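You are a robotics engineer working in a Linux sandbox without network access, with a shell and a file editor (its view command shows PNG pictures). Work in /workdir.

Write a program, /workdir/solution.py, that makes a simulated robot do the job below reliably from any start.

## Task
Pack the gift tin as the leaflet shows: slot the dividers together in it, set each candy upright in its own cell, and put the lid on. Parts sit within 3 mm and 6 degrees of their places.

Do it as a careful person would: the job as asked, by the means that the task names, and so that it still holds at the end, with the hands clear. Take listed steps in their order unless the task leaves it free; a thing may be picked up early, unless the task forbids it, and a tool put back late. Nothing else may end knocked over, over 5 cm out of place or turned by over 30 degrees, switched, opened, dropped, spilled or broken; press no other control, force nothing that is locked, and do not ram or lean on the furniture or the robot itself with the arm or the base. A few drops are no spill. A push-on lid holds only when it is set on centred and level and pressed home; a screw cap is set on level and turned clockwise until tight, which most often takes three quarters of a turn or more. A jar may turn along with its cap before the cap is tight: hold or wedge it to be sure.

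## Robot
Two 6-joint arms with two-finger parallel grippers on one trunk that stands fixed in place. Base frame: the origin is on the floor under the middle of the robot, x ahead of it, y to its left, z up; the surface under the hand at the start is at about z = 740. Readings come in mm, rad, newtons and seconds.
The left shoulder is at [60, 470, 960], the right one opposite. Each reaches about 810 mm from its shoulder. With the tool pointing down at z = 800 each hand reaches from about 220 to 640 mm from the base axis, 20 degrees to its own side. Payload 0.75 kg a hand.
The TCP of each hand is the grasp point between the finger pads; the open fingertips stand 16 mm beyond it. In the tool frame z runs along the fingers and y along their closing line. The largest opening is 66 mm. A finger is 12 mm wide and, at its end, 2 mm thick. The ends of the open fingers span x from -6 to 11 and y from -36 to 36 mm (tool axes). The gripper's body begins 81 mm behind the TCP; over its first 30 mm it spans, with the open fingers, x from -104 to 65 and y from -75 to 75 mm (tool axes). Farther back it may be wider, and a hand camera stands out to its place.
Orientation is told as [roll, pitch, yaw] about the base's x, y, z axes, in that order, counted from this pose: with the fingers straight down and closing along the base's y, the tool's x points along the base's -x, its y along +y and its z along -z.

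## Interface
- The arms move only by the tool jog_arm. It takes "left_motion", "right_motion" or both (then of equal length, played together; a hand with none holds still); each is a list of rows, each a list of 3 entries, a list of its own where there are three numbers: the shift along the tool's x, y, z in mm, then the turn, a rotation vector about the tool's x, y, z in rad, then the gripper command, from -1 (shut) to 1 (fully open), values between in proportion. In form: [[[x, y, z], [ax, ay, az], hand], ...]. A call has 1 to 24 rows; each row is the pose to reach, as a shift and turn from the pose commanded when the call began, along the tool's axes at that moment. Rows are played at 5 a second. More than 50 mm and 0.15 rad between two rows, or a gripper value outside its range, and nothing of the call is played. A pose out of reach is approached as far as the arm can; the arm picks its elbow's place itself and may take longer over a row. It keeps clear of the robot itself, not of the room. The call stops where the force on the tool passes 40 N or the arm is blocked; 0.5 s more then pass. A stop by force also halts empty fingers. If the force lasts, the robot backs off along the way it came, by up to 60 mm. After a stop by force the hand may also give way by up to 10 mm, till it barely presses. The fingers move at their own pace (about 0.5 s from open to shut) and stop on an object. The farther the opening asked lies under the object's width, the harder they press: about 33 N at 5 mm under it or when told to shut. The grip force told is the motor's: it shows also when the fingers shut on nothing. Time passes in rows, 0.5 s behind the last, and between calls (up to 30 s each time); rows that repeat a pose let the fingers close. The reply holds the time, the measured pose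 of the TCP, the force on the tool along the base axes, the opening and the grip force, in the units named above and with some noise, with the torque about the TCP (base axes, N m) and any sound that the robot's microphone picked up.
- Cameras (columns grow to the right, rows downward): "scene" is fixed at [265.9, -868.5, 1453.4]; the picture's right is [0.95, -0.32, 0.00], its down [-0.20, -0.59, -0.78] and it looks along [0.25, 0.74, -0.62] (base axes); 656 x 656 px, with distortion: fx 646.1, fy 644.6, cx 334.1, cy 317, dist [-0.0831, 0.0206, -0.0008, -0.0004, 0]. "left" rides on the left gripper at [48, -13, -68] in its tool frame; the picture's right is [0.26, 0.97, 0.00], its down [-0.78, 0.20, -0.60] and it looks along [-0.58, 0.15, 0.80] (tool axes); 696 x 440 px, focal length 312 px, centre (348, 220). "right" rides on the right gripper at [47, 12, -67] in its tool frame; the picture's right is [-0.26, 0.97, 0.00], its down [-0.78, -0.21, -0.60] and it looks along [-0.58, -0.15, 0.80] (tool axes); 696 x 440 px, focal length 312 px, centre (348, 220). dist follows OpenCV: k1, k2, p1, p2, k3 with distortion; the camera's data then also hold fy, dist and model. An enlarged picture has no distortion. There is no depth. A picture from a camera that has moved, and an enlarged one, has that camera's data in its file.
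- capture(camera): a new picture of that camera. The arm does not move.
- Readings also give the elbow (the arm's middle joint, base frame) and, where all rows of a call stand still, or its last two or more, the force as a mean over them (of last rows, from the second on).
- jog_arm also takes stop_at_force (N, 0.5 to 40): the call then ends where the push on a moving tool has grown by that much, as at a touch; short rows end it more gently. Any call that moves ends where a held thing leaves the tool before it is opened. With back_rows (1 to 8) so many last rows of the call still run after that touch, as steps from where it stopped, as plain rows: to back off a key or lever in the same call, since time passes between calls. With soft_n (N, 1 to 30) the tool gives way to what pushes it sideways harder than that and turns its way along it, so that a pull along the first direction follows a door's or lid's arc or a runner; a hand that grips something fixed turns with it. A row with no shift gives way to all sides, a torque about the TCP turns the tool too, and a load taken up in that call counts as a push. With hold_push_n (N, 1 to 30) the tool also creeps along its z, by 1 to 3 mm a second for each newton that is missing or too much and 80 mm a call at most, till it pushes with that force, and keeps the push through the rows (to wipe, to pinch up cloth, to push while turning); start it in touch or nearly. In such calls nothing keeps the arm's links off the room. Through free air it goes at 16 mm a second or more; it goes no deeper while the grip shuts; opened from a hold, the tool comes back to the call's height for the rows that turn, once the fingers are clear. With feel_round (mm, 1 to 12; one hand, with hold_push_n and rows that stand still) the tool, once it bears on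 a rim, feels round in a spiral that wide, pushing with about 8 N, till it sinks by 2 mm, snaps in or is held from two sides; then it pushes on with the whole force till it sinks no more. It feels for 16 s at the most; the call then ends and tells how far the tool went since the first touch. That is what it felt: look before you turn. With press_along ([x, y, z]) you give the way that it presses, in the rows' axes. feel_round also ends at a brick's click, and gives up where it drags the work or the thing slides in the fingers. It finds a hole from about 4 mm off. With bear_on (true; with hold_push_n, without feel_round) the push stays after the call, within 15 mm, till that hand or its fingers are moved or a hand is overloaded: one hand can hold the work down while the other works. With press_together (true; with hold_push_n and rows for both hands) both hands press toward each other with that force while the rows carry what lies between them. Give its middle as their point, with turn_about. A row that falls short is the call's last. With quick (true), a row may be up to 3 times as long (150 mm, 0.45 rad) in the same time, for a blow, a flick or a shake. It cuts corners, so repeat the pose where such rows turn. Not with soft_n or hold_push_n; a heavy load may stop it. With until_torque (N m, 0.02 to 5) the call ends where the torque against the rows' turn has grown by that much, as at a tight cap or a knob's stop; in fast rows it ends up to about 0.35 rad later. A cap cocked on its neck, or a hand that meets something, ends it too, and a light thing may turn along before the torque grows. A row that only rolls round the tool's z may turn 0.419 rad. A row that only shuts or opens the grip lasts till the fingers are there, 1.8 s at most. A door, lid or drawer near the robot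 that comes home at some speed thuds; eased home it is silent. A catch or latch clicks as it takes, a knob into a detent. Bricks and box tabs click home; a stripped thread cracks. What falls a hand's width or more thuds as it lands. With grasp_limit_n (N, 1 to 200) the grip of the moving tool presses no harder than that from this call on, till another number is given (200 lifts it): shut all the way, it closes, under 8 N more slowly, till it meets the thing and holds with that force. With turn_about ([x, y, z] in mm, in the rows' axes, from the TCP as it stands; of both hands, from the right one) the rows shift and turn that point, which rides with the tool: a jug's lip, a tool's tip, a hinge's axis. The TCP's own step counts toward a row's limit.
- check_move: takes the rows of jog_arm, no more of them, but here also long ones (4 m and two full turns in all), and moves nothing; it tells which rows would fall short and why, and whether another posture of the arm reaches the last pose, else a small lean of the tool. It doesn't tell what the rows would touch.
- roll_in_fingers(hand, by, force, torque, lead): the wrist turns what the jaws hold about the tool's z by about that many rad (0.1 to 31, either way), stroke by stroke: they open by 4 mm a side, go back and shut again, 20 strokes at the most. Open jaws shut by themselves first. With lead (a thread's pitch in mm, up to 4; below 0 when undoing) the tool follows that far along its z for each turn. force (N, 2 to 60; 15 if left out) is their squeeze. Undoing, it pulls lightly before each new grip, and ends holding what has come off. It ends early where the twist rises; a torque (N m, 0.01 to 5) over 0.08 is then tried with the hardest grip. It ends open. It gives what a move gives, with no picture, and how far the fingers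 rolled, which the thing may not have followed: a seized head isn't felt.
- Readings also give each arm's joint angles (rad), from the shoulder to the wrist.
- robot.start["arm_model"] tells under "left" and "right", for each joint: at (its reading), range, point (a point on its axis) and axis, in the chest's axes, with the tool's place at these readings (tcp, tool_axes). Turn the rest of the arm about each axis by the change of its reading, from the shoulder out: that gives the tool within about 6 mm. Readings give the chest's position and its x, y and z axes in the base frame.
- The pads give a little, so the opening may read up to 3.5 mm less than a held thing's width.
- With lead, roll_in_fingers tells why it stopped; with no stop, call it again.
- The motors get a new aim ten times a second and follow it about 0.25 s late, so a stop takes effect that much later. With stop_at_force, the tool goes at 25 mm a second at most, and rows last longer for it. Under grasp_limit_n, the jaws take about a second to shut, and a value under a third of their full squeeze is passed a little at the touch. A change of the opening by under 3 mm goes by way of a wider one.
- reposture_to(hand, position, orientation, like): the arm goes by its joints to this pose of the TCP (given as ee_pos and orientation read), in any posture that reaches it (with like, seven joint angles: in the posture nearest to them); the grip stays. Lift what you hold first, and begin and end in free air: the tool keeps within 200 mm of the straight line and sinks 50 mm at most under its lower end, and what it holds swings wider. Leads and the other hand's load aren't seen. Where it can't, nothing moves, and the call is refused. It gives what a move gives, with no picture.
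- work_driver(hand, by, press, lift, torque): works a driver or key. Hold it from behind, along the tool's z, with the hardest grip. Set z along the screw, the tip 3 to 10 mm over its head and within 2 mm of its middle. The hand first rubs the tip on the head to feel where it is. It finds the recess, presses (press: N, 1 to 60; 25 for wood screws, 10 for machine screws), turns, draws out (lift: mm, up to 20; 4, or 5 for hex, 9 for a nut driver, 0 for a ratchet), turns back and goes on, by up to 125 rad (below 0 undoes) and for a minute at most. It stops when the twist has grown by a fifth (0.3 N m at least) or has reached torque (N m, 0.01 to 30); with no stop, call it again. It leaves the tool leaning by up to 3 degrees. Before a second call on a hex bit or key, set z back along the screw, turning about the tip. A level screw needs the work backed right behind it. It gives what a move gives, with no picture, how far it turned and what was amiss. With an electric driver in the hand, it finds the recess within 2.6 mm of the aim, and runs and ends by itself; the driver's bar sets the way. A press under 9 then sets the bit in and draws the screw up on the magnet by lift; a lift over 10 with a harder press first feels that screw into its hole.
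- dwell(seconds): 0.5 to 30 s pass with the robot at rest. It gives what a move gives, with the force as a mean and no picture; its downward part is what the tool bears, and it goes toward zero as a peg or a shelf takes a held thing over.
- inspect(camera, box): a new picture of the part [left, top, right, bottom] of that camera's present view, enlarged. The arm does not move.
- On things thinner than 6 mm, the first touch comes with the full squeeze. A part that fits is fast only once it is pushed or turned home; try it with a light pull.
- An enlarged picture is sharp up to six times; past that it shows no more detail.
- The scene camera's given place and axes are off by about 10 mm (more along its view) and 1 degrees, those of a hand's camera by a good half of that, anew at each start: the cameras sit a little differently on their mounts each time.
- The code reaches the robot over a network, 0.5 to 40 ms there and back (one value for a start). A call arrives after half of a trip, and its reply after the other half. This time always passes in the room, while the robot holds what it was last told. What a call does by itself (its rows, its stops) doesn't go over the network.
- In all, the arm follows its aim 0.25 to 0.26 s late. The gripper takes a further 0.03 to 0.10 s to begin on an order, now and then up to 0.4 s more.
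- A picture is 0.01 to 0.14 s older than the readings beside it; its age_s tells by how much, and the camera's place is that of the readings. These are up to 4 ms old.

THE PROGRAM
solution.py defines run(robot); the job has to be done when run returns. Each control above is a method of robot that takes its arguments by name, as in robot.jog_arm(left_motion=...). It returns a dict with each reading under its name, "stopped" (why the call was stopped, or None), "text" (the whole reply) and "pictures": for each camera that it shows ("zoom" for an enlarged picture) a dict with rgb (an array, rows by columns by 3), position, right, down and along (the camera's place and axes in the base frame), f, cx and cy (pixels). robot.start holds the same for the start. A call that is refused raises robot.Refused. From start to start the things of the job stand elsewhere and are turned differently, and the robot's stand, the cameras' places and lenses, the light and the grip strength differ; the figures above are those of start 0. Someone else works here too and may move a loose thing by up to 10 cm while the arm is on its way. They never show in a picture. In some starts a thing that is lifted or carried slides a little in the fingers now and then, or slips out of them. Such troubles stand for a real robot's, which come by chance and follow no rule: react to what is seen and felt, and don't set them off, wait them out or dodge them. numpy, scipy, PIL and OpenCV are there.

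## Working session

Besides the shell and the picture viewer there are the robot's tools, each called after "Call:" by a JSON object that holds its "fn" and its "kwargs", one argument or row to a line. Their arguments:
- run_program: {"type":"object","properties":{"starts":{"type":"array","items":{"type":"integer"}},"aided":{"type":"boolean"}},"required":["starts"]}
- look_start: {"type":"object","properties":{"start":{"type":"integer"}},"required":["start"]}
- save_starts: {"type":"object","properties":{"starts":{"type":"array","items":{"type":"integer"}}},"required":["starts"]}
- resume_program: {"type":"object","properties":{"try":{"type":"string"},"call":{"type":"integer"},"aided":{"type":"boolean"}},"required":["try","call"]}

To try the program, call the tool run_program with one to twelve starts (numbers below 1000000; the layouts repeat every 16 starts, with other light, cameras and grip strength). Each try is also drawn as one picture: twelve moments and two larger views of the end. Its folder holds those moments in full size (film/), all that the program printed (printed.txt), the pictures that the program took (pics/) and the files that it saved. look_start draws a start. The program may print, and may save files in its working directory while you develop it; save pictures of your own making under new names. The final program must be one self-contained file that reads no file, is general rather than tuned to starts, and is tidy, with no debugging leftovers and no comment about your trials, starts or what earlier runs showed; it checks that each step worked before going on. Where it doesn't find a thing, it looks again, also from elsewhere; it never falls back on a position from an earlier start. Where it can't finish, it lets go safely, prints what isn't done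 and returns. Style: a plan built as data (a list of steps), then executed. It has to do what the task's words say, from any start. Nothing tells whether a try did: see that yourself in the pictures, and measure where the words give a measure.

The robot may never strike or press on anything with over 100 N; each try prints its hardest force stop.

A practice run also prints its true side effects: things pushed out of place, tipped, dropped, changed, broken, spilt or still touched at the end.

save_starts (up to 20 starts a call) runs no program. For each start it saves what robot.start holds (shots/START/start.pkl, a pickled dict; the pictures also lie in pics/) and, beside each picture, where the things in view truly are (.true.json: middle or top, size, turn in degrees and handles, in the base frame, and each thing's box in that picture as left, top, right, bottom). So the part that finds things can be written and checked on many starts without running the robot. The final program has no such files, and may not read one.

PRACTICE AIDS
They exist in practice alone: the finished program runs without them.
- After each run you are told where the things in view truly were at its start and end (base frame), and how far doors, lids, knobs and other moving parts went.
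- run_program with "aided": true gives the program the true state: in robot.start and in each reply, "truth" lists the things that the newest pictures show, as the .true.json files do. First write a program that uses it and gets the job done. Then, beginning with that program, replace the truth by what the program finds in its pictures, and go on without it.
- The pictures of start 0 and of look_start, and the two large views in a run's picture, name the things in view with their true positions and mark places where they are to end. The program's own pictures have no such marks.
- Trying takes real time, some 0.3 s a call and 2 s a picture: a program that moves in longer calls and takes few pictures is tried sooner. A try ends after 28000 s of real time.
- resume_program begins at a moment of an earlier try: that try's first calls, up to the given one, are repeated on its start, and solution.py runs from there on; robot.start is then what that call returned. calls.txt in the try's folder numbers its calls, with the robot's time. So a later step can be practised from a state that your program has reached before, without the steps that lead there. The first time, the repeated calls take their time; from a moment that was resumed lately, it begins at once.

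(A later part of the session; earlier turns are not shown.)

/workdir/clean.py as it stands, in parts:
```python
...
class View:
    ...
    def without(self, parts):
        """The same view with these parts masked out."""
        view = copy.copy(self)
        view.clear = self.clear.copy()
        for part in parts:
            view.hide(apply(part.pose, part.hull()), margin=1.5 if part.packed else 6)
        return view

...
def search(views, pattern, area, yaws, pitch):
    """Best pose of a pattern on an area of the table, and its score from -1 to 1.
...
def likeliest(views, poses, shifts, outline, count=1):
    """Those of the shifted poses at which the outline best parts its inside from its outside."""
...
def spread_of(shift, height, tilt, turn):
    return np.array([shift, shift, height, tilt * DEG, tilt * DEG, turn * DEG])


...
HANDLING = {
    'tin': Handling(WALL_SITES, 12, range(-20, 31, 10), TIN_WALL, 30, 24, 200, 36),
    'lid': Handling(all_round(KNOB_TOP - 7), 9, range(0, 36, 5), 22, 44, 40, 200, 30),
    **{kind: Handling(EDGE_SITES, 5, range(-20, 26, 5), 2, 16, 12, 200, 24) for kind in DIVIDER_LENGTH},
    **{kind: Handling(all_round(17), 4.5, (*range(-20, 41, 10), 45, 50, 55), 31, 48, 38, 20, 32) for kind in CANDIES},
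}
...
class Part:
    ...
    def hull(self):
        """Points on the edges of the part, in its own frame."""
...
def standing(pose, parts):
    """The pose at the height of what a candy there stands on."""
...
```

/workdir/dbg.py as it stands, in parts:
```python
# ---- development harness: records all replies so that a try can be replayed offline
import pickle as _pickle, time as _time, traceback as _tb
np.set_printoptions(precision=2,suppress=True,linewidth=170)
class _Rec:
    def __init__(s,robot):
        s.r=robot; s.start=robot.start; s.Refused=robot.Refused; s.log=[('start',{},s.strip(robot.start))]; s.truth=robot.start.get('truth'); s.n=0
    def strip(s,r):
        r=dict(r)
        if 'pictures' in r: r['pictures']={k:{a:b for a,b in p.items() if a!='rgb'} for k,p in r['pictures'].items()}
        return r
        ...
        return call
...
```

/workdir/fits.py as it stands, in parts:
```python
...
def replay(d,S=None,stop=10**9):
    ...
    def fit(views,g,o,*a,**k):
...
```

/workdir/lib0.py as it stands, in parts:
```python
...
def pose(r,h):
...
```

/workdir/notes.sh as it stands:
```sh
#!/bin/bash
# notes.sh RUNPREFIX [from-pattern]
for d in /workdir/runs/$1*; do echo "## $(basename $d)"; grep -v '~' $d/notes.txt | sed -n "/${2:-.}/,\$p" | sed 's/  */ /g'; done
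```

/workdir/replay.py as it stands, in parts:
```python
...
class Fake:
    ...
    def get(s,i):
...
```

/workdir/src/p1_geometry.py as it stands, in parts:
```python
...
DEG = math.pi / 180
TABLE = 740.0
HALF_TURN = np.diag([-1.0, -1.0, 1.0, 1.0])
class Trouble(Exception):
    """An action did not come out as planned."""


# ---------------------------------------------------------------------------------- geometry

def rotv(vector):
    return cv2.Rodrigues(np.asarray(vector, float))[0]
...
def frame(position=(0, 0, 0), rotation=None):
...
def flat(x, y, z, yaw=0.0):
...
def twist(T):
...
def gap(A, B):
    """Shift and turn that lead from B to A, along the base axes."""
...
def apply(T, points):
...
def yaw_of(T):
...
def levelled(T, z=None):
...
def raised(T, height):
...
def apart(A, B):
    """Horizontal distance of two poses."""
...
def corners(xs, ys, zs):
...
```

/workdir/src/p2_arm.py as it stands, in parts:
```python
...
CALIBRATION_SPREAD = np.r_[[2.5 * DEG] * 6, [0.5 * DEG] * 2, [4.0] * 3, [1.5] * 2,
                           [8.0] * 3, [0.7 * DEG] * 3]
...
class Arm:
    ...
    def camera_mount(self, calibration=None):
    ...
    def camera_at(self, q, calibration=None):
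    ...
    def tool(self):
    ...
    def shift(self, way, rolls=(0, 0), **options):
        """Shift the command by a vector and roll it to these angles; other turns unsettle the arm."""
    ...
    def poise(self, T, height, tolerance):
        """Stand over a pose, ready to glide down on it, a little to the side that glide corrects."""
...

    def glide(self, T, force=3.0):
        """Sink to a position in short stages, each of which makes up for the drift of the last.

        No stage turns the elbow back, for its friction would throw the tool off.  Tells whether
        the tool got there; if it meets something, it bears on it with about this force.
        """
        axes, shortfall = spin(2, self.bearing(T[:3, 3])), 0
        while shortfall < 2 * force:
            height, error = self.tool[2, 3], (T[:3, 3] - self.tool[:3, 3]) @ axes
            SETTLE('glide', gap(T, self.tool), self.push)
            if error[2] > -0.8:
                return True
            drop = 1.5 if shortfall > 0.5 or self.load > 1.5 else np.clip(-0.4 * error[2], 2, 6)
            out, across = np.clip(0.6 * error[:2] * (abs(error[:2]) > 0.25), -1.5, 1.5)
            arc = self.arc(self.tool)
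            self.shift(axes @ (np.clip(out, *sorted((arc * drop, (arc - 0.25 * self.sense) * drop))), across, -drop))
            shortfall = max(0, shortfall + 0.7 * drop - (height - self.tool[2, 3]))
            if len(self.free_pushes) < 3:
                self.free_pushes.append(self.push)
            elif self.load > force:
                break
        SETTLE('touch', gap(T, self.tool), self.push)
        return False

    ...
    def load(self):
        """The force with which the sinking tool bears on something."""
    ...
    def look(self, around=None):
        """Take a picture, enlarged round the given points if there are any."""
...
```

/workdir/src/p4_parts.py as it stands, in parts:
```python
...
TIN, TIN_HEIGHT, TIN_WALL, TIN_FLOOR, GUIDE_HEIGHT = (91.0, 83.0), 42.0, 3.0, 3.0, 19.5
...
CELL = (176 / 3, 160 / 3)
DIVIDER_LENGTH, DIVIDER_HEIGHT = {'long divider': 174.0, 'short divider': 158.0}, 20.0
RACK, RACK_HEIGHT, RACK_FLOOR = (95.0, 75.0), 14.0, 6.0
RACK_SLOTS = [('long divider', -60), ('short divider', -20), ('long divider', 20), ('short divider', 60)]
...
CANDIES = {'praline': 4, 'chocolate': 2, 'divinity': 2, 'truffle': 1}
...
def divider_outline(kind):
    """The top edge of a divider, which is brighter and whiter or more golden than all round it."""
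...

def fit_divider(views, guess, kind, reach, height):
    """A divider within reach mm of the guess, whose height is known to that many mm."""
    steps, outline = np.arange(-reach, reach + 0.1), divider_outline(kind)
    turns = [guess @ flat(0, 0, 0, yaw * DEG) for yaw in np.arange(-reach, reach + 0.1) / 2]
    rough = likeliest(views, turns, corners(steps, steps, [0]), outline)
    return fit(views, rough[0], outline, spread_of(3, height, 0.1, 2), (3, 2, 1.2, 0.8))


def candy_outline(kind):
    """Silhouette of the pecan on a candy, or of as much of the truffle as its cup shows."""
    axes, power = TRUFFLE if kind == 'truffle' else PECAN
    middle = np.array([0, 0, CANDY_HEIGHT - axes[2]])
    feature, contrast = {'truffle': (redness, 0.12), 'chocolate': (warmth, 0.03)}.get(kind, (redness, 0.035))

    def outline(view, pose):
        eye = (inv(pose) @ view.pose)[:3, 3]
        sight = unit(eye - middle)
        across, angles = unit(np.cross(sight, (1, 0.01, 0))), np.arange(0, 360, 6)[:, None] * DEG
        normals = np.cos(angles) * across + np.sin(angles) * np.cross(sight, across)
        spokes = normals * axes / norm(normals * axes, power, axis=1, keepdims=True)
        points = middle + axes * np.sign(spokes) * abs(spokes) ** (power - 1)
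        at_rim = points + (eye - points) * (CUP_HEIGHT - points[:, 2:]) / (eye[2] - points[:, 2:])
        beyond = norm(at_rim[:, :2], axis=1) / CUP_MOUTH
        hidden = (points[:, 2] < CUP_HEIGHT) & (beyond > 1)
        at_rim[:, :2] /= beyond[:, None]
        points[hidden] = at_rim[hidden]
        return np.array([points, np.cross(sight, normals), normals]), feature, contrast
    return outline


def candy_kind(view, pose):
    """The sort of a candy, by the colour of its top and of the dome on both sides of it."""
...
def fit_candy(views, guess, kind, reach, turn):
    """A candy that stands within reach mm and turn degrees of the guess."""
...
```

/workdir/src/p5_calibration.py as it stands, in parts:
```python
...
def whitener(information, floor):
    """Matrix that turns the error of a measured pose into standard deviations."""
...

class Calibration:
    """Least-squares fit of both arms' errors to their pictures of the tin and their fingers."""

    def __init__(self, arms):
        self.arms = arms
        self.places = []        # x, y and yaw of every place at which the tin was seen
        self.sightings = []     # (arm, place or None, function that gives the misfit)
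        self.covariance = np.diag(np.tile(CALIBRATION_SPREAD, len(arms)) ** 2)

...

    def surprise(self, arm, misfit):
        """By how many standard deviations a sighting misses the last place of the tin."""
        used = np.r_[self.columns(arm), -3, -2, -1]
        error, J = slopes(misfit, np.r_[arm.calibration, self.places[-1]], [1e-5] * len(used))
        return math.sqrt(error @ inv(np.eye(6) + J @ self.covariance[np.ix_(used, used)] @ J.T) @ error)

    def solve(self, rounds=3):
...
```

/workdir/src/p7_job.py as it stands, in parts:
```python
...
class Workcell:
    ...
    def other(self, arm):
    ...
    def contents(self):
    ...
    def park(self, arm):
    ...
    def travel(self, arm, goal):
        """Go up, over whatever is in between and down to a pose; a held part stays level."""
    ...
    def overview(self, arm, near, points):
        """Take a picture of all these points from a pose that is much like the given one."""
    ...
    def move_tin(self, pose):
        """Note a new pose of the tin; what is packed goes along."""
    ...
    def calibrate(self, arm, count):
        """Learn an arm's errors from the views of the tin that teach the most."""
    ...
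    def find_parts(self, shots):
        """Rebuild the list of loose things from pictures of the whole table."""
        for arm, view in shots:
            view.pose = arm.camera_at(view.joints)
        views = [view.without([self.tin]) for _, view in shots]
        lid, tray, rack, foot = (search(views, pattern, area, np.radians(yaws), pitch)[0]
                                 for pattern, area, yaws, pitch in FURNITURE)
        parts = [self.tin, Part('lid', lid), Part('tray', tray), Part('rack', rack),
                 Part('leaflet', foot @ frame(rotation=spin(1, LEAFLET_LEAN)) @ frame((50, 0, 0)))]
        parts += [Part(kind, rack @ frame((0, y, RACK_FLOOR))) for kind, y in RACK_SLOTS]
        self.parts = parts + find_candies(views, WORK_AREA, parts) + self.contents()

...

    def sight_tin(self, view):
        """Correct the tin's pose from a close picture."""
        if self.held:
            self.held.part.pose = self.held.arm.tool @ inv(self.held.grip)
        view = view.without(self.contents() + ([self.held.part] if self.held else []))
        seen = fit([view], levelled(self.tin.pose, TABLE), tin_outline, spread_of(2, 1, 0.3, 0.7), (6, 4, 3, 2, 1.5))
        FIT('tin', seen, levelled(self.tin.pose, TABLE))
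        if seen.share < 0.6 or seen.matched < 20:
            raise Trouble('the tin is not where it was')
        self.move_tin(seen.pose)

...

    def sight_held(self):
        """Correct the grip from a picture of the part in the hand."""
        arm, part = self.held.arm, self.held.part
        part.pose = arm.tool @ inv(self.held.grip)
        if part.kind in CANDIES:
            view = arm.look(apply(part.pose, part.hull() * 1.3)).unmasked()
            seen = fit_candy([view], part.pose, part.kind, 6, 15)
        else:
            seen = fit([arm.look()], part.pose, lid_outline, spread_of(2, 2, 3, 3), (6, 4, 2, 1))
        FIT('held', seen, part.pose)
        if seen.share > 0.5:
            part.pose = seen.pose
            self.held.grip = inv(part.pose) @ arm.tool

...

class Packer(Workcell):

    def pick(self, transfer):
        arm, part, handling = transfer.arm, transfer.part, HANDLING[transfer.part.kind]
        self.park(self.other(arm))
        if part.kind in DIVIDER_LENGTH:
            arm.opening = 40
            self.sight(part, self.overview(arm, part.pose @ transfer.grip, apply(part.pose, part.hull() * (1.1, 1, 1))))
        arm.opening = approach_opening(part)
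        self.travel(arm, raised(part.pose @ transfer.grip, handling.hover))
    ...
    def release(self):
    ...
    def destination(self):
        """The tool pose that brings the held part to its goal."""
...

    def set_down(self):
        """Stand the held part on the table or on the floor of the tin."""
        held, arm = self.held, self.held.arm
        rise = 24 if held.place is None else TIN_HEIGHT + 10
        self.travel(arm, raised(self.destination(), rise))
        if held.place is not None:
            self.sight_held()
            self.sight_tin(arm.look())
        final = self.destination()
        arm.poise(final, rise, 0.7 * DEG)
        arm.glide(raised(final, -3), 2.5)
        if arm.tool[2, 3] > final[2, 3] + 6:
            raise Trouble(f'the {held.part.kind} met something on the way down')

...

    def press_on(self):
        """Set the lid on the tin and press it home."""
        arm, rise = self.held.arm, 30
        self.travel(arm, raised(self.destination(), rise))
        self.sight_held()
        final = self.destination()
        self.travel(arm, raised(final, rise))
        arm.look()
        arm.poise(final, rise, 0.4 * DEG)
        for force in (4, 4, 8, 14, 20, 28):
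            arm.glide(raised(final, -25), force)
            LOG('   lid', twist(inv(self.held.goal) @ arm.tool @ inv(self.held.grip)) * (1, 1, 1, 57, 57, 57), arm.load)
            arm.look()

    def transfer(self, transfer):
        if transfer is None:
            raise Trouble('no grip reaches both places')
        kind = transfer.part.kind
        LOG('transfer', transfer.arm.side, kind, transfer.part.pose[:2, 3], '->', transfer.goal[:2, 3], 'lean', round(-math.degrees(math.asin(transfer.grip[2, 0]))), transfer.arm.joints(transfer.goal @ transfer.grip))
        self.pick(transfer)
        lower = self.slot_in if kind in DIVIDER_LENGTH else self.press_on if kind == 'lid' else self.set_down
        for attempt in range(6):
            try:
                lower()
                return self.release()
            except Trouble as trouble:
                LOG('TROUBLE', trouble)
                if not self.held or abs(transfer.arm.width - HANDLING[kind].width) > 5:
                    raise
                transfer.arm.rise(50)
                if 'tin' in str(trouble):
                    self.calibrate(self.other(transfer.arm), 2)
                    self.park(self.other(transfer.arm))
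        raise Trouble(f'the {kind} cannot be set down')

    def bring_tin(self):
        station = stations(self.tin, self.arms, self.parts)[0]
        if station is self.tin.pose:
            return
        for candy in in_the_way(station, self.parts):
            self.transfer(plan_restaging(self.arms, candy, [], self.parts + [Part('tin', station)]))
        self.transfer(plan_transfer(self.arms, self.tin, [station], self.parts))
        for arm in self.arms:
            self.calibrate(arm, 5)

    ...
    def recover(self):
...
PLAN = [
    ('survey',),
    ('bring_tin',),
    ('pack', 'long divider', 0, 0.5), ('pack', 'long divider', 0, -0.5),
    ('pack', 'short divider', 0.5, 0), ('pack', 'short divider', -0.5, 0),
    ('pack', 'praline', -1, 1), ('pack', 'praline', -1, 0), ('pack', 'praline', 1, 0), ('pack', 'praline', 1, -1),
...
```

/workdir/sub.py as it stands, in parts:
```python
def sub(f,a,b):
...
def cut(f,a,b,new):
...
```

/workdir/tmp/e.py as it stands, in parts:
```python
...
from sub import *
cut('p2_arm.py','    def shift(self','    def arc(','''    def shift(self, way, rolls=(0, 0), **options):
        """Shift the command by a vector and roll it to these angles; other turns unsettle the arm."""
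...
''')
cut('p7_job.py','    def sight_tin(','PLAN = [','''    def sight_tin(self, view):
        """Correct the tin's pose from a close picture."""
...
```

View /workdir/start0/pics/000_scene.png

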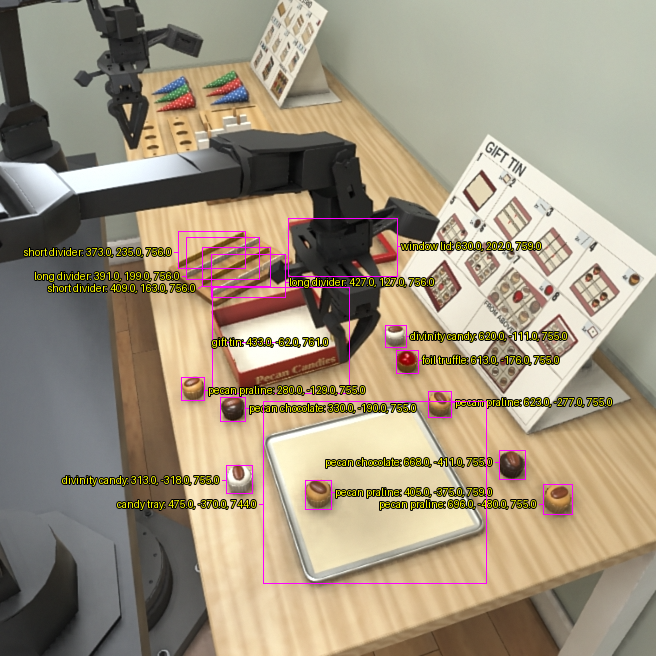

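```bash
cd /workdir; cat > tmp/e1.py <<'EOF'
import sys; sys.path.insert(0,'/workdir')
from sub import *
# sightings as plain data
cut('p5_calibration.py','class Calibration:','    def surprise','''def finger_misfit(arm, camera, weigh, x):
    return weigh @ twist(camera @ inv(arm.camera_mount(x)))


def tin_misfit(arm, q, tin, weigh, x):
    error = inv(arm.camera_at(q, x[:-3]) @ tin) @ flat(x[-3], x[-2], TABLE, x[-1])
    return weigh @ twist(error if error[0, 0] > 0 else HALF_TURN @ error)


class Calibration:
    """Least-squares fit of both arms' errors to their pictures of the tin and their fingers."""

    def __init__(self, arms):
        self.arms = arms
        self.places = []        # x, y and yaw of every place at which the tin was seen
        self.sightings = []     # (arm, place or None, function that gives the misfit)
        self.covariance = np.diag(np.tile(CALIBRATION_SPREAD, len(arms)) ** 2)

    def columns(self, arm):
        size = len(CALIBRATION_SPREAD)
        return np.arange(size) + size * self.arms.index(arm)

    def add_fingers(self, arm, view, seen):
        weigh = whitener(seen.information, spread_of(0.2, 0.2, 0.1, 0.1))
        self.sightings.append((arm, None, functools.partial(finger_misfit, arm, inv(seen.pose) @ view.pose, weigh)))
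        self.solve()

    def add_tin(self, arm, view, seen):
        """Learn from a picture of the tin, at its last place or at a new one; returns that place."""
        weigh = whitener(seen.information, spread_of(0.3, 0.3, 0.1, 0.1))
        misfit = functools.partial(tin_misfit, arm, view.joints, inv(view.pose) @ seen.pose, weigh)
        if not self.places or self.surprise(arm, misfit) > 7:
            self.places.append(np.array([*seen.pose[:2, 3], yaw_of(seen.pose)]))
        self.sightings.append((arm, len(self.places) - 1, misfit))
        self.solve()
        x, y, yaw = self.places[-1]
        return flat(x, y, TABLE, yaw)

''')
sub('p1_geometry.py','''    """An action did not come out as planned."""
''','''    """An action did not come out as planned."""


class TinMissing(Trouble):
    """The tin is not where it was last seen."""
''')
cut('p4_parts.py','def fit_divider','def candy_outline','''def fit_divider(views, guess, kind, along, across, height):
    """A divider whose place is known to within so many mm along it, across it and in height."""
    steps, outline = np.arange(-across, across + 0.1), divider_outline(kind)
    turns = [guess @ flat(0, 0, 0, yaw * DEG) for yaw in steps / 2]
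    rough = likeliest(views, turns, corners(np.arange(-along, along + 0.1), steps, [0]), outline)
    spread = spread_of(3, height, 0.1, 2) * (0.01 + along / across, 1, 1, 1, 1, 1)
    return fit(views, rough[0], outline, spread, (3, 2, 1.2, 0.8))


''')
cut('p7_job.py','    def sight_tin','    def sight_held','''    def sight_tin(self, view, doubt=1):
        """Correct the tin's pose from a picture; the doubt widens the search."""
        if self.held:
            self.held.part.pose = self.held.arm.tool @ inv(self.held.grip)
        view = view.without(self.contents() + ([self.held.part] if self.held else []))
        seen = fit([view], levelled(self.tin.pose, TABLE), tin_outline, doubt * spread_of(4, 2, 0.8, 1.5),
                   (8 * doubt, 5 * doubt, 4, 3, 2, 1.5))
        FIT('tin', seen, levelled(self.tin.pose, TABLE))
        if seen.share < 0.6 or seen.matched < 20:
            raise TinMissing('the tin is not where it was')
        self.move_tin(seen.pose)

    def behold_tin(self, arm, near):
        """Correct the tin's pose from a picture of all of it, taken in a posture like this one."""
        view = self.overview(arm, near, apply(self.tin.pose, self.tin.hull() * (0.9, 0.9, 1)))
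        self.sight_tin(view, 2)
        return view

    def sight(self, part, view):
        """Correct the pose of a part from a close picture."""
        if part is self.tin:
            return self.sight_tin(view)
        if part.kind in CANDIES:
            guess = part.pose if part.packed else standing(part.pose, self.parts)
            seen = fit_candy([view], guess, part.kind, 12, 30)
            LOG('   kind', candy_kind(view, seen.pose))
        elif part.kind == 'lid':
            seen = fit([view], part.pose, lid_outline, spread_of(5, 1, 0.3, 3), (10, 6, 4, 2, 1))
        elif part.packed:
            seen = fit_divider([view], self.tin.pose @ part.place, part.kind, 0, 8, 0.3)
        else:
            seen = fit_divider([view], part.pose, part.kind, 10, 10, 2)
        FIT(part.kind, seen, part.pose)
        if seen.share < 0.5:
            raise Trouble(f'the {part.kind} is not where it was')
        part.pose = seen.pose if part.packed else levelled(seen.pose)

''')
cut('p7_job.py','    def set_down','    def press_on','''    def set_down(self, attempt):
        """Stand the held part on the table or on the floor of the tin."""
        held, arm = self.held, self.held.arm
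        rise = 24 if held.place is None else TIN_HEIGHT + 10
        if held.place is not None:
            self.behold_tin(arm, self.destination())
        self.travel(arm, raised(self.destination(), rise))
        if held.place is not None:
            self.sight_held()
            before = self.tin.pose
            self.sight_tin(arm.look(), 0.5)
            LOG('   hover', twist(inv(before @ held.place) @ self.tin.pose @ held.place) * (1, 1, 1, 57, 57, 57))
        final = self.destination()
        arm.poise(final, rise, 0.7 * DEG)
        arm.glide(raised(final, -3), 2.5)
        if arm.tool[2, 3] > final[2, 3] + 6:
            raise Trouble(f'the {held.part.kind} met something on the way down')

    def astray(self, goal):
        """How far the ends of the held divider lie to the side of a goal."""
        offset = twist(inv(goal) @ self.held.arm.tool @ inv(self.held.grip))
        return abs(offset[1]) + abs(offset[5]) * (TIN[0] if self.held.part.kind == 'long divider' else CELL[1] / 2)

    def slot_in(self, attempt):
        """Lower a divider askew past the rim, then square into its slots; each attempt aims anew."""
        arm, rise = self.held.arm, TIN_HEIGHT + 16
        self.behold_tin(arm, self.destination())
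        final = self.destination()
        aim = self.held.goal @ frame((0, SIDESTEPS[attempt % len(SIDESTEPS)], 0))
        final = aim @ self.held.grip
        self.travel(arm, raised(final, rise))
        arm.poise(final, rise, 0.4 * DEG)
        arm.glide(raised(final, TIN_HEIGHT + 3))
        ENDS(self, 'rim')
        askew = math.degrees(gap(final, arm.tool)[5])
        arm.shift((0, 0, 0), (12, 12))
        arm.glide(raised(final, TIN_HEIGHT - 7))
        arm.shift((0, 0, 0), [-12 - askew] * 2)
        ENDS(self, 'inside')
        arm.glide(raised(final, 21))
        ENDS(self, 'gate')
        if self.astray(aim) > 2.2:
            raise Trouble('the divider is off its slots')
        if not arm.glide(raised(final, 11), 2.2, 2):
            ENDS(self, 'caught')
            arm.shift((0, 0, 0), 1.5 * np.array([1, 1, -1, -1, 0, 0]))
            ENDS(self, 'wiggled')
        arm.glide(raised(final, -3), 5)
        ENDS(self, 'touch')
        if arm.tool[2, 3] > final[2, 3] + 3.5:
            raise Trouble('the divider does not go in')
        arm.glide(raised(final, -5), 7)
        ENDS(self, 'home')
        self.sight_tin(arm.look())
        self.destination()
        ENDS(self, 'seen')
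        if self.astray(self.held.goal) > 3.5:
            raise Trouble('the divider went past its slots')

''')
sub('p7_job.py','def press_on(self):','def press_on(self, attempt):')
sub('p7_job.py','class Packer(Workcell):\n','SIDESTEPS = (0, 0, 1.5, -1.5, 3, -3)\n\n\nclass Packer(Workcell):\n')
cut('p7_job.py','        for attempt in range(6):','    def bring_tin','''        for attempt in range(12):
            try:
                lower(attempt)
                return self.release()
            except Trouble as trouble:
                LOG('TROUBLE', trouble)
                if not self.held or abs(transfer.arm.width - HANDLING[kind].width) > 5:
                    raise
                transfer.arm.rise(50)
                if isinstance(trouble, TinMissing):
                    self.calibrate(self.other(transfer.arm), 2)
                    self.park(self.other(transfer.arm))
        raise Trouble(f'the {kind} cannot be set down')

''')
sub('p2_arm.py','def glide(self, T, force=3.0):','def glide(self, T, force=3.0, stage=6.0):')
sub('p2_arm.py','np.clip(-0.4 * error[2], 2, 6)','np.clip(-0.4 * error[2], 2, stage)')
sub('p7_job.py','''        parts += [Part(kind, rack @ frame((0, y, RACK_FLOOR))) for kind, y in RACK_SLOTS]
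''','''        for kind, y in RACK_SLOTS:
            nearest = sorted(views, key=lambda view: apart(view.pose, rack))
            seen = fit_divider(views, rack @ frame((0, y, RACK_FLOOR)), kind, 2, 6, 2)
            LOG('   rack', kind, seen.matched, seen.share)
            if seen.share > 0.3:
                parts.append(Part(kind, levelled(seen.pose, TABLE + RACK_FLOOR)))
''')
sub('p7_job.py','''            nearest = sorted(views, key=lambda view: apart(view.pose, rack))
''','')
EOF
python tmp/e1.py
cat > dev_run.py <<'EOF'
# ---- development hooks
import pickle as _pk, io as _io, base64 as _b64, zlib as _zl
_LOGS=[]
def LOG(*a):
    _LOGS.append(' '.join([f'[{REC.n}]']+[str(round(x,2) if isinstance(x,float) else x) for x in a]))
def SETTLE(w,e,f=''): _LOGS.append(f'[{REC.n}] ~{w} {e*(1,1,1,57,57,57)} {f}')
def FIT(w,s,g): LOG('   fit',w,s.matched,round(s.share,2),twist(inv(g)@s.pose)*(1,1,1,57,57,57))
def truth_report(P,kind=''):
    T=REC.truth or []
    tin=[t for t in T if t['name']=='gift tin']
    if not tin or P.tin is None: return
    F=flat(*tin[0]['centre'][:2],TABLE,tin[0]['yaw']*DEG); out=[]
    if (inv(F)@P.tin.pose)[0,0]<0: F=F@HALF_TURN
    for t in T:
        p=apply(inv(F),t['centre'])
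        if t is not tin[0] and abs(p[0])<95 and abs(p[1])<90 and kind in t['name']:
            c=np.array(CELL)/(2 if 'divider' in t['name'] else 1); k=np.round(p[:2]/c); e=p[:2]-k*c
            out.append('%s%s(%.1f %.1f z%.0f y%.0f t%.0f)'%(t['name'].split()[-1 if 'pecan' in t['name'] else 0][:4],k.astype(int),*e,p[2],(t['yaw']-tin[0]['yaw']+45)%180-45,t.get('tilt',0)))
    LOG('TRUE',*out)
def HOOK(what,P,t=None):
    if what=='packed': truth_report(P,t.part.kind)
def ENDS(P,w):
    h=P.held; a=h.arm; half=DIVIDER_LENGTH[h.part.kind]/2
    e=twist(inv(h.goal)@a.tool@inv(h.grip)); LOG('  ',w,'ends %.1f %.1f along %.1f z %.1f F %.1f'%(e[1]+half*e[5],e[1]-half*e[5],e[0],e[2]+TIN_FLOOR,a.load))
class _P(_pk.Pickler):
    def persistent_id(s,o):
        if o is REC: return 'REC'
        n=getattr(o,'__name__',None)
        if isinstance(n,str) and callable(o) and globals().get(n) is o and getattr(o,'__module__',None)==Part.__module__: return n
class _U(_pk.Unpickler):
    def persistent_load(s,n): return globals()[n]
def save_state(P,i):
    st={k:v for k,v in REC.start.items() if k!='pictures'}
    st['pictures']={k:{**p,'rgb':np.zeros(p['rgb'].shape,np.uint8)} for k,p in REC.start['pictures'].items()}
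    b=_io.BytesIO(); _P(b).dump((P,i,st,REC.n))
    if type(REC.r).__name__!='Fake': open(f'state_{i:02d}_{REC.n}.txt','w').write(_b64.b64encode(_zl.compress(b.getvalue())).decode())
def run(robot):
    first=0; fails=0
    if STATE: P,first,REC.start,REC.n=_U(_io.BytesIO(_zl.decompress(_b64.b64decode(STATE)))).load()
    else: P=Packer(robot)
    try:
        for i,(action,*arguments) in enumerate(PLAN):
            if i<first or i not in STEPS: continue
            LOG('==',action,*arguments); save_state(P,i)
            while True:
                try: getattr(P,action)(*arguments); break
                except Trouble as t:
                    LOG('TROUBLE!',t); fails+=1
                    if fails>FAILS: raise
                    P.recover()
    finally:
        truth_report(P)
        open('notes.txt','w').write('\n'.join(_LOGS)+'\n')
STEPS=range(99); FAILS=1; STATE=None
EOF
cat replay.py; python build.py dev_run.py dbg.py; python - <<'EOF'
import sys; sys.path.insert(0,'/workdir')
from fits import *
import time
t=time.time()
S,F=replay(glob.glob('/workdir/runs/026_start7')[0],stop=150)
print('\n'.join(l for l in S._LOGS if '~' not in l)); print(time.time()-t)
EOF
```

```text
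import pickle,glob,numpy as np
from PIL import Image
class Done(BaseException): pass
class Fake:
    replay=True
    class Refused(Exception): pass
    def __init__(s,d,stop=10**9):
        s.d=d; s.log=pickle.load(open(d+'/log.pkl','rb')); s.i=0; s.stop=stop
        fs=sorted((f for f in glob.glob(d+'/pics/*.png') if not f.split('/')[-1].startswith('000_')),key=lambda f:int(f.split('/')[-1].split('_')[0]))
        s.file=dict(zip([i for i,(n,a,r) in enumerate(s.log) if i and r.get('pictures')],fs))
        s.start=s.get(0)
    def get(s,i):
        r=dict(s.log[i][2])
        if r.get('pictures'):
            r['pictures']={c:dict(p,rgb=np.array(Image.open(s.file[i] if i else f'{s.d}/pics/000_{c}.png').convert('RGB'))) for c,p in r['pictures'].items()}
        return r
    def __getattr__(s,name):
        def call(**k):
            # skips or repeats moves so that the pictures stay in step
            if s.i+1>=min(len(s.log),s.stop): raise Done()
            if name in('capture','inspect'):
                s.i+=1
                while s.log[s.i][0] not in('capture','inspect'):
                    s.i+=1
                    if s.i>=len(s.log): raise Done()
                return s.get(s.i)
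            if s.log[s.i+1][0] in('capture','inspect'):
                j=s.i
                while s.log[j][0] in('capture','inspect'): j-=1
                return s.log[j][2]
            s.i+=1
            return s.get(s.i)
        return call
[0] == survey
[76]    rack long divider 225 0.64
[76]    rack short divider 210 0.74
[76]    rack long divider 228 0.81
[76]    rack short divider 268 0.83
[76] == bring_tin
[76] transfer right chocolate [381.29 110.91] -> [ 430. -140.] lean 30 [ 0.5   0.82  1.38  0.62  1.1  -2.08]
[78]    kind chocolate
[78]    fit chocolate 50 0.83 [-1.78  1.97  0.   -0.    0.   -1.23]
[87]    gripped chocolate 32.3 [ 0.06 -0.48 -0.82 -0.02  0.19 -0.16] [-0.46 -0.21  0.27]
[98]    put chocolate [ 2.38  1.46 -0.17  0.18 -0.47 -0.2 ] 4.3
[100] transfer right truffle [312.92  70.7 ] -> [ 430. -220.] lean 20 [ 0.43  0.58  1.8   0.56  0.71 -1.72]
[103]    kind truffle
[103]    fit truffle 38 0.63 [ 1.45 -1.02  0.   -0.   -0.   -2.01]
[113]    gripped truffle 32.3 [ 1.48 -1.    1.31  0.02  0.15 -0.27] [-0.03 -0.17  1.29]
[125]    put truffle [-0.44 -0.13 -1.18  0.37 -0.04 -0.35] 4.4
[127] transfer left tin [556.37 143.34] -> [350.  50.] lean 0 [-1.16  0.67  1.56  0.09  0.89  0.4 ]
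[132]    fit tin 70 0.9 [-1.58 -0.23  0.21  0.11 -0.15  0.07]
[142]    gripped tin 2.4 [ 0.23 -0.29 -0.51 -0.04 -0.05 -0.08] [0.2 0.1 0.3]
[149] TRUE
11.320737600326538
```

Call:
{"fn": "run_program", "kwargs": {
  "starts": [5],
  "aided": true
}}

```text
start 5: the program ran to its end; ended at 1118 s after 721 calls; force stops 0; side effects: gt long0 is still touched; picture: runs/027_start5/film.png
truly, at the start (base frame, mm): gift tin middle [494.0, 69.0, 761.0], turned -93.0 degrees; short divider middle [395.0, 380.0, 756.0], turned -6.0 degrees; long divider middle [391.0, 340.0, 756.0], turned -6.0 degrees; short divider middle [387.0, 301.0, 756.0], turned -6.0 degrees; long divider middle [382.0, 261.0, 756.0], turned -6.0 degrees; pecan praline middle [555.0, -110.0, 759.0], turned -41.0 degrees; divinity candy middle [621.0, 66.0, 755.0], turned -156.0 degrees; pecan chocolate middle [346.0, 123.0, 755.0], turned -93.0 degrees; pecan praline middle [371.0, 181.0, 755.0], turned -3.0 degrees; foil truffle middle [389.0, -173.0, 755.0], turned -92.0 degrees; pecan praline middle [376.0, -88.0, 755.0], turned 98.0 degrees; pecan chocolate middle [314.0, -121.0, 755.0], turned 41.0 degrees; divinity candy middle [562.0, -202.0, 759.0], turned -167.0 degrees; pecan praline middle [287.0, -3.0, 755.0], turned -138.0 degrees; window lid middle [633.0, 359.0, 759.0], turned -79.0 degrees; divider block middle [389.0, 321.0, 747.0], turned -96.0 degrees
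truly, at the end (base frame, mm): gift tin middle [344.0, 9.0, 761.0], turned -92.0 degrees; short divider middle [343.0, -21.0, 753.0], turned 177.0 degrees; long divider middle [371.0, 7.0, 753.0], turned 88.0 degrees; short divider middle [345.0, 38.0, 753.0], turned 176.0 degrees; long divider middle [317.0, 10.0, 753.0], turned 88.0 degrees; pecan praline middle [393.0, 63.0, 758.0], turned -96.0 degrees; divinity candy middle [621.0, 66.0, 755.0], turned -156.0 degrees; pecan chocolate middle [513.0, 260.0, 755.0], turned 179.0 degrees; pecan praline middle [343.0, -51.0, 758.0], turned -91.0 degrees; pecan praline middle [288.0, -48.0, 758.0], turned 87.0 degrees; pecan chocolate middle [314.0, -121.0, 755.0], turned 41.0 degrees; divinity candy middle [562.0, -202.0, 759.0], turned -167.0 degrees; pecan praline middle [346.0, 67.0, 758.0], turned 87.0 degrees; window lid middle [633.0, 359.0, 759.0], turned -79.0 degrees; divider block middle [389.0, 320.0, 747.0], turned -96.0 degrees; candy tray middle [550.0, -200.0, 744.0], turned -94.0 degrees
f.bring(parts or self.loose(kind), place)
  File "solution.py", line 1496, in bring
    self.transfer(chosen)
    ~~~~~~~~~~~~~^^^^^^^^
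  File "solution.py", line 1460, in transfer
    self.pick(transfer)
    ~~~~~~~~~^^^^^^^^^^
  File "solution.py", line 1359, in pick
    raise Trouble(f'the fingers met something on the way to the {part.kind}')
<run_path>.Trouble: the fingers met something on the way to the praline

calls 721 pics 113 cpu 35
```

```bash
cd /workdir; ./notes.sh 027 | cut -c1-170 | grep -v 'rim ends\|inside ends'
```

```text
## 027_start5
[0] == survey
[78] rack long divider 295 0.79
[78] rack short divider 242 0.75
[78] rack long divider 218 0.71
[78] rack short divider 190 0.64
[78] == bring_tin
[78] transfer right praline [370.13 -85.71] -> [ 470. -180.] lean 0 [ 0.63 0.76 1.39 -0.04 0.94 -0.22]
[80] kind praline
[80] fit praline 58 0.97 [ 3.11 0.17 -0. -0. 0. 0.5 ]
[89] gripped praline 32.6 [ 0.17 -0.84 -0.57 0.19 0.05 -0.11] [-0.3 0.35 0.87]
[98] put praline [ 0.12 -0.83 0.92 0.2 -0.04 0.07] 4.2
[100] transfer left chocolate [341.34 122.62] -> [510. 260.] lean 0 [-0.42 0.76 1.4 -0.03 0.97 -0.44]
[105] kind chocolate
[105] fit chocolate 55 0.92 [ 3.44 0.92 -0. 0. 0. -0.16]
[115] gripped chocolate 33.1 [-0.57 0.17 0.88 0.07 0.06 0.26] [0.2 0.43 0.33]
[123] put chocolate [-0.16 -0.2 0.34 0.06 -0.03 -0.27] 2.5
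[125] transfer right praline [281.27 -2.73] -> [ 490. -120.] lean 10 [ 0.73 0.83 1.27 -0.15 0.85 0.64]
[129] kind praline
[129] fit praline 60 1.0 [-2.59 1.56 -0. -0. -0. -2.37]
[139] gripped praline 32.4 [-0.28 0.8 1.75 0.15 0.37 0.46] [-0.61 0.64 1.89]
[149] put praline [ 0.15 0.83 1.86 0.26 0.04 -0.24] 3.0
[151] transfer left tin [488.19 68.3 ] -> [340. 10.] lean 0 [-0.9 0.66 1.56 -0.03 0.91 2.29]
[157] fit tin 65 0.92 [ 1.33 1.01 0.62 -0.02 0.17 0.09]
[167] gripped tin 2.7 [-1.13 -1.2 -0.2 0.23 -0.12 0.36] [0.5 0.59 0.73]
[176] put tin [-1. -0.24 -0.3 -0.05 -0.04 0.1 ] 5.6
[206] == pack long divider 0 0.5
[206] transfer left long divider [375.68 260.7 ] -> [315.33 9.09] lean 0 [-1.05 0.84 1.22 -0.03 1.06 -2.57]
[210] fit long divider 84 0.95 [ 2.32 0.32 -0.42 -0. 0. -0.12]
[219] gripped long divider 0.7 [ 0.87 -0.16 -0.74 0.12 -0.26 -0.14] [ 0.21 -0.11 0.21]
[222] fit tin 102 0.96 [ 1.54 0.22 0.18 0.01 0.05 -0.01]
[240] gate ends -0.7 0.6 along 0.6 z 24.1 F -0.6
[244] caught ends -1.2 0.2 along 0.3 z 18.4 F 2.4
[245] wiggled ends -1.2 -0.7 along -0.5 z 18.1 F 2.5
[248] touch ends -1.4 -1.0 along -1.1 z 17.6 F 6.0
[248] TROUBLE the divider does not go in
[251] fit tin 118 0.99 [ 0.61 -0.05 0.17 -0.05 0.24 0.15]
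[268] gate ends -1.0 0.1 along -0.1 z 24.6 F 0.5
[273] caught ends -1.2 0.0 along -0.3 z 17.8 F 2.7
[274] wiggled ends 0.4 0.0 along 0.1 z 15.4 F 0.7
[280] touch ends -0.1 -0.3 along -0.9 z 2.7 F 8.7
[281] home ends -0.1 -0.3 along -0.9 z 2.7 F 8.5
[282] fit tin 38 1.0 [-0. 0.15 -0.68 0.05 0.2 -0.19]
[282] seen ends 0.0 -0.7 along -1.0 z 3.5 F 8.5
[282] put long divider [-0.99 -0.34 0.54 -0.12 0.56 0.24] 8.5
[285] fit tin 79 0.92 [ 1.72 -0.22 -0.04 0.11 0.2 0.54]
[285] fit long divider 32 0.76 [ 0.99 0.39 -0. 0.05 0.2 -0.41]
[285] TRUE long[0 1](-1.4 -0.7 z13 y0 t0)
[285] sits long divider [-0. 0.05 -0. 0. 0. -0.17]
[285] == pack long divider 0 -0.5
[285] transfer left long divider [381.14 340.78] -> [368.72 9.87] lean -5 [-0.94 0.89 1.14 -0.1 1.03 -2.44]
[288] fit long divider 87 0.99 [ 5.86 -0.01 -0.91 0. 0. -0.43]
[297] gripped long divider 1.0 [ 0.29 -0.73 -0.25 0.01 -0.13 0.17] [0.06 0.29 0.22]
[301] fit tin 112 0.98 [-0.88 -0.02 0.15 -0.29 0.34 -0.1 ]
[318] gate ends -0.7 -0.3 along 0.1 z 22.9 F -0.2
[328] touch ends 0.2 -0.1 along -0.0 z 4.9 F 9.8
[329] home ends 0.1 -0.2 along -0.1 z 4.9 F 11.2
[330] fit tin 47 0.9 [-0. -0.14 -0.52 -0.04 0.16 0.18]
[330] seen ends -0.0 0.2 along -0.2 z 5.7 F 11.2
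[330] put long divider [-0.18 0.08 2.68 -0.33 0.23 -0.08] 11.2
[333] fit tin 92 0.91 [ 1.59 0.1 -0.03 -0.18 0.13 -0.07]
[333] fit long divider 36 0.71 [ 0.17 -0.17 -0. -0.04 0.16 0.1 ]
[333] TRUE long[ 0 -1](0.4 0.6 z13 y0 t0) long[0 1](-0.4 0.3 z13 y0 t0)
[333] sits long divider [ 0. -0.09 -0. 0. 0. 0.02]
[333] == pack short divider 0.5 0
[333] transfer left short divider [379.89 300.66] -> [343.73 41.3 ] lean 0 [-0.97 0.8 1.31 -0.03 1.01 2.21]
[335] fit short divider 77 0.96 [ 3.04 -0.03 0.08 -0. -0. -0.12]
[344] gripped short divider 1.0 [ 0.9 -0.23 -0.62 0.11 -0.09 0.13] [0.06 0.09 0.12]
[349] fit tin 104 0.96 [-1.79 0.94 0.22 0.01 -0.26 0.08]
[368] gate ends -0.6 0.1 along -0.5 z 24.7 F 0.3
[378] touch ends -0.1 0.5 along 0.4 z 3.3 F 7.2
[380] home ends 0.3 0.9 along 0.2 z 3.2 F 11.7
[381] fit tin 28 1.0 [ 0.64 0. -0.56 -0.08 -0.09 -0.01]
[381] seen ends 0.9 1.5 along 0.2 z 4.0 F 11.7
[381] put short divider [ 0.2 1.22 1.04 0.15 -0.16 -0.2 ] 11.7
[384] fit tin 70 0.79 [-0.38 0.6 0.06 -0.21 -0.12 -0.02]
[384] fit short divider 52 0.85 [-0.21 -0.16 -0.01 -0.1 0.08 0.12]
[384] TRUE shor[1 0](-0.4 1.5 z13 y90 t0)
[384] sits short divider [-0.01 1.06 -0.01 -0. 0. -0.08]
[384] == pack short divider -0.5 0
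[384] transfer left short divider [388.43 379.97] -> [339. -18.75] lean -10 [-1.09 0.91 1.11 0.15 1.04 2. ]
[387] fit short divider 73 0.91 [ 1.09 -0.16 -0.01 0. -0. -0.53]
[397] gripped short divider 1.1 [ 0.26 0.03 1.05 -0.01 -0.12 -0. ] [-0.22 0.01 0.17]
[401] fit tin 99 0.96 [ 0.12 -1.37 -0.44 -0.35 0.05 0.06]
[421] gate ends -1.5 -0.5 along 0.1 z 22.8 F 0.1
[430] touch ends -1.6 -0.2 along 0.7 z 3.8 F 5.5
[431] home ends -1.0 0.4 along 0.5 z 3.9 F 7.5
[432] fit tin 22 0.71 [ 0.21 -0. -0.18 -0.07 -0.02 -0.4 ]
[432] seen ends -0.3 0.1 along 0.3 z 3.6 F 7.5
[432] put short divider [ 0.35 -0.1 0.65 0.12 0.16 -0.12] 7.5
[435] fit tin 57 0.77 [-0.62 2.81 -0.11 -0.11 0.13 0.11]
[435] fit short divider 54 0.86 [-0.35 -0.11 -0.01 -0.02 0.07 -0.37]
[435] TRUE shor[-1 0](0.3 0.5 z13 y90 t0) shor[1 0](0.7 0.6 z13 y90 t6)
[435] sits short divider [-0. -0.21 -0.01 0. 0. -0.5 ]
[435] == pack praline -1 1
[435] transfer right praline [ 470.12 -180.83] -> [282.53 -45.2 ] lean -20 [1.05 0.94 1.09 0.09 1.39 0.39]
[440] kind praline
[440] fit praline 60 1.0 [-2.58 -0.53 -0. 0. 0. 1.77]
[451] gripped praline 32.3 [-0.41 1.88 1.2 -0.37 0.33 0.21] [-0.24 -0.85 0.93]
[454] fit tin 59 0.92 [-0. -2.49 -2.16 -0.54 0.04 0.09]
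[456] fit held 59 0.98 [ 0.39 -0.15 0. 0. 0. 0.42]
[457] fit tin 36 0.92 [ 0.04 0.59 -0.42 0.11 0. 0.04]
[457] hover [ 0. -0.5 2.33 -0.65 0.04 0.04]
[470] put praline [ 1.09 -0.9 -0.95 0. -0.14 -0.35] 4.2
[473] fit tin 44 0.75 [-0.2 -0.14 -0.23 0.17 0.07 -0.1 ]
[473] kind praline
[473] fit praline 60 1.0 [-0.68 -0.43 -0. 0. -0. -0.53]
[473] TRUE pral[-1 1](-0.2 0.7 z18 y0 t0)
[473] sits praline [ 0.41 -1.33 -0.01 0.11 0. -0.88]
[473] == pack praline -1 0
[473] transfer left praline [367.87 180.95] -> [337.85 -48.5 ] lean 20 [-1.11 0.84 1.27 0.15 0.7 -0.49]
[477] kind praline
[477] fit praline 60 1.0 [ 0.48 2.19 -0. -0. 0. -1.03]
[487] gripped praline 32.4 [ 0.23 -0.4 -0.78 0.03 0.16 0.25] [-0.15 -0.01 0.8 ]
[491] fit tin 94 0.98 [-0.98 0.09 -0.26 -0.05 -0.69 -0.11]
[493] fit held 25 0.42 [ -1.05 1.99 0. 0. -0. -13.06]
[494] fit tin 55 0.9 [ 0.03 -0.77 0.46 -0.04 -0.03 0.01]
[494] hover [-0.07 0.78 1.39 -0.01 -0.66 0.01]
[508] put praline [ 1.23 1.5 -0.23 -0.26 0.04 -0. ] 3.2
[511] fit tin 84 0.98 [-1.12 -0.46 0.94 0.04 -0.1 0.11]
[511] kind praline
[511] fit praline 60 1.0 [-0.26 -0.74 -0. -0. 0. 0.54]
[511] TRUE pral[-1 0](-1.4 -1.1 z18 y1 t0) pral[-1 1](-0.3 1.7 z18 y-1 t0)
[511] sits praline [ 0.97 0.77 -0. -0.04 -0.03 0.53]
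[511] == pack praline 1 0
[511] transfer right praline [ 490.65 -120.55] -> [345.43 66.5 ] lean 20 [ 1.15 0.92 1.12 -0.26 0.75 0.66]
[516] kind praline
[516] fit praline 56 0.93 [-0.1 1.94 0. 0. 0. 0.81]
[524] gripped praline 32.3 [ 1.62 -2.52 -0.87 0.61 0.83 0.24] [-1.42 0.84 -0.32]
[527] fit tin 71 0.93 [ 0.53 0.47 -1.05 -0.06 0.37 -0.39]
[529] fit held 46 0.77 [ 0.07 1.22 0. -0. 0. 0.64]
[530] fit tin 44 0.96 [ 0.16 -0.59 0.26 -0.05 0.01 0.06]
[530] hover [-0.14 0.53 1.68 -0.01 0.36 0.06]
[543] put praline [ 0.73 -0.94 -1.55 0.19 -0.39 -0.42] 2.8
[546] fit tin 72 0.94 [ 1.09 0.25 -0.04 0.04 0.09 0.43]
[546] kind praline
[546] fit praline 59 0.98 [ 0.58 -1.61 -0. -0. 0. -3.05]
[546] TRUE pral[-1 0](-1.3 -2.1 z18 y1 t0) pral[-1 1](-0.2 0.7 z18 y0 t0) pral[1 0](-1.7 2.0 z18 y-4 t0)
[546] sits praline [ 1.29 -2.55 0. -0.05 0. -3.47]
[546] transfer left praline [342.68 67.14] -> [345.3 68.3] lean 20 [-1.08 0.78 1.39 0.36 1.05 -1.96]
[551] kind praline
[551] fit praline 47 0.78 [-2.21 -0.03 -0. -0. -0. 0.24]
[561] gripped praline 32.3 [ 0.05 1.02 -0.02 -0.2 0.34 0.17] [0.49 0.28 1.61]
[564] fit tin 50 0.89 [0.67 0.23 0.12 0.23 0. 0.3 ]
[566] fit held 54 0.9 [-1.08 0.88 0. -0. -0. 0.18]
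[567] fit tin 48 0.73 [ 0.38 0.36 0.2 0. -0.03 -0.01]
[567] hover [-0.38 -0.36 0.12 0.23 0.04 -0.01]
[579] put praline [-0.18 0.09 -0.53 -0.14 -0.27 -0.42] 3.8
[582] fit tin 74 0.85 [-0.24 -0.71 0.47 0.08 0.02 -0.23]
[582] kind praline
[582] fit praline 60 1.0 [ 1.88 -1.77 -0. -0. -0. -1.07]
[582] TRUE pral[-1 0](-1.3 -2.1 z18 y1 t0) pral[-1 1](-0.2 0.7 z18 y0 t0) pral[1 0](-1.6 1.0 z18 y-2 t0)
[582] sits praline [ 1.68 -1.7 0. 0. -0.04 -1.49]
[582] transfer left praline [343.62 67.51] -> [345.4 69.1] lean -10 [-0.93 0.85 1.21 -0.04 1.24 -0.02]
[584] kind praline
[584] fit praline 60 1.0 [ 2.66 -0.68 -0. 0. 0. -0.01]
[594] gripped praline 32.4 [ 1.44 -0.33 2.68 -0.14 0.26 -0.1 ] [0.02 0.17 1.33]
[597] fit tin 110 0.96 [-1.21 1.52 -0.67 0.84 -0.11 0.15]
[599] fit held 56 0.93 [-0.13 -0.07 -0. -0. 0. -0.41]
[600] fit tin 94 0.85 [-1.17 0.14 -0.61 0.05 -0.08 -0.16]
[600] hover [ 1.17 -0.02 0.03 0.79 -0.03 -0.16]
[612] put praline [ 0.02 -1.05 0.98 -0.22 0.19 -0.49] 4.0
[615] fit tin 95 0.91 [-0.18 0.52 -0.51 0.16 -0.25 0.37]
[615] kind praline
[615] fit praline 60 1.0 [ 0.08 0.41 -0. -0. 0. -0.34]
[615] TRUE pral[-1 0](-0.3 -1.1 z18 y1 t0) pral[-1 1](0.7 1.7 z18 y-1 t0) pral[1 0](0.3 1.1 z18 y-2 t0)
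[615] sits praline [ 0.11 -0.64 -0. 0.05 -0.08 -0.83]
[615] == pack praline 1 -1
[615] transfer right praline [ 547.62 -110.38] -> [396. 64.18] lean 30 [ 1.12 0.95 1.13 -0.51 0.63 0.98]
[620] kind praline
[620] fit praline 47 0.78 [-1.41 3.75 0. 0. -0. 5.1 ]
[630] gripped praline 32.9 [ 0.14 2.13 -0.63 0.32 -0.08 -0.05] [0.3 1.08 1.22]
[634] fit tin 43 0.9 [ 0.29 -0.3 -0.63 -0.01 0.53 -0.23]
[636] fit held 39 0.65 [-0.82 3.22 0. -0. -0. 0.13]
[637] fit tin 46 0.94 [ 0.74 -0.97 0.47 -0.06 -0.01 0.12]
[637] hover [-0.81 0.84 1.72 0.06 0.54 0.12]
[649] put praline [ 1.07 -0.91 0.92 0.19 -0.23 -0.66] 2.7
[652] fit tin 57 0.97 [-0.31 -0.41 0.03 -0.01 0.19 0.37]
[652] kind praline
[652] fit praline 57 0.95 [ 2.64 -6.93 0. 0. 0. -2.64]
[652] TRUE pral[ 1 -1](-3.0 6.2 z18 y-4 t0) pral[-1 0](-1.3 -1.1 z18 y1 t0) pral[-1 1](-0.3 0.6 z18 y-1 t0) pral[1 0](-0.6 0.0 z18 y-1 t0)
[652] sits praline [ 3.63 -7.87 0.01 -0.06 -0.01 -3.3 ]
[652] transfer left praline [389.43 61.79] -> [397.45 65.09] lean 20 [-1. 0.87 1.21 0.35 1.11 -1.85]
[657] kind praline
[657] fit praline 47 0.78 [-2.36 0.2 0. -0. 0. 0.5 ]
[662] TROUBLE! the fingers met something on the way to the praline
[707] rack long divider 10 0.06
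[707] rack short divider 0 0.0
[707] rack long divider 19 0.24
[707] rack short divider 35 0.44
[707] sits praline [ 1.29 -7.53 0.01 -0.06 -0.01 -2.8 ]
[707] transfer left praline [387.68 63.46] -> [395.26 64.43] lean 20 [-1. 0.87 1.21 0.35 1.11 -1.85]
[712] kind praline
[712] fit praline 51 0.85 [-0.84 1.79 0. -0. 0. 0.01]
[721] TROUBLE! the fingers met something on the way to the praline
[721] TRUE shor[-1 0](-0.7 -0.0 z13 y89 t0) long[ 0 -1](-1.1 -0.4 z13 y0 t2) shor[1 0](-0.3 0.0 z13 y88 t5) long[0 1](0.1 0.4 z13 y0 t0) pral[ 1 -1](-3.0 6.2 z18 y-4 t0) 
```

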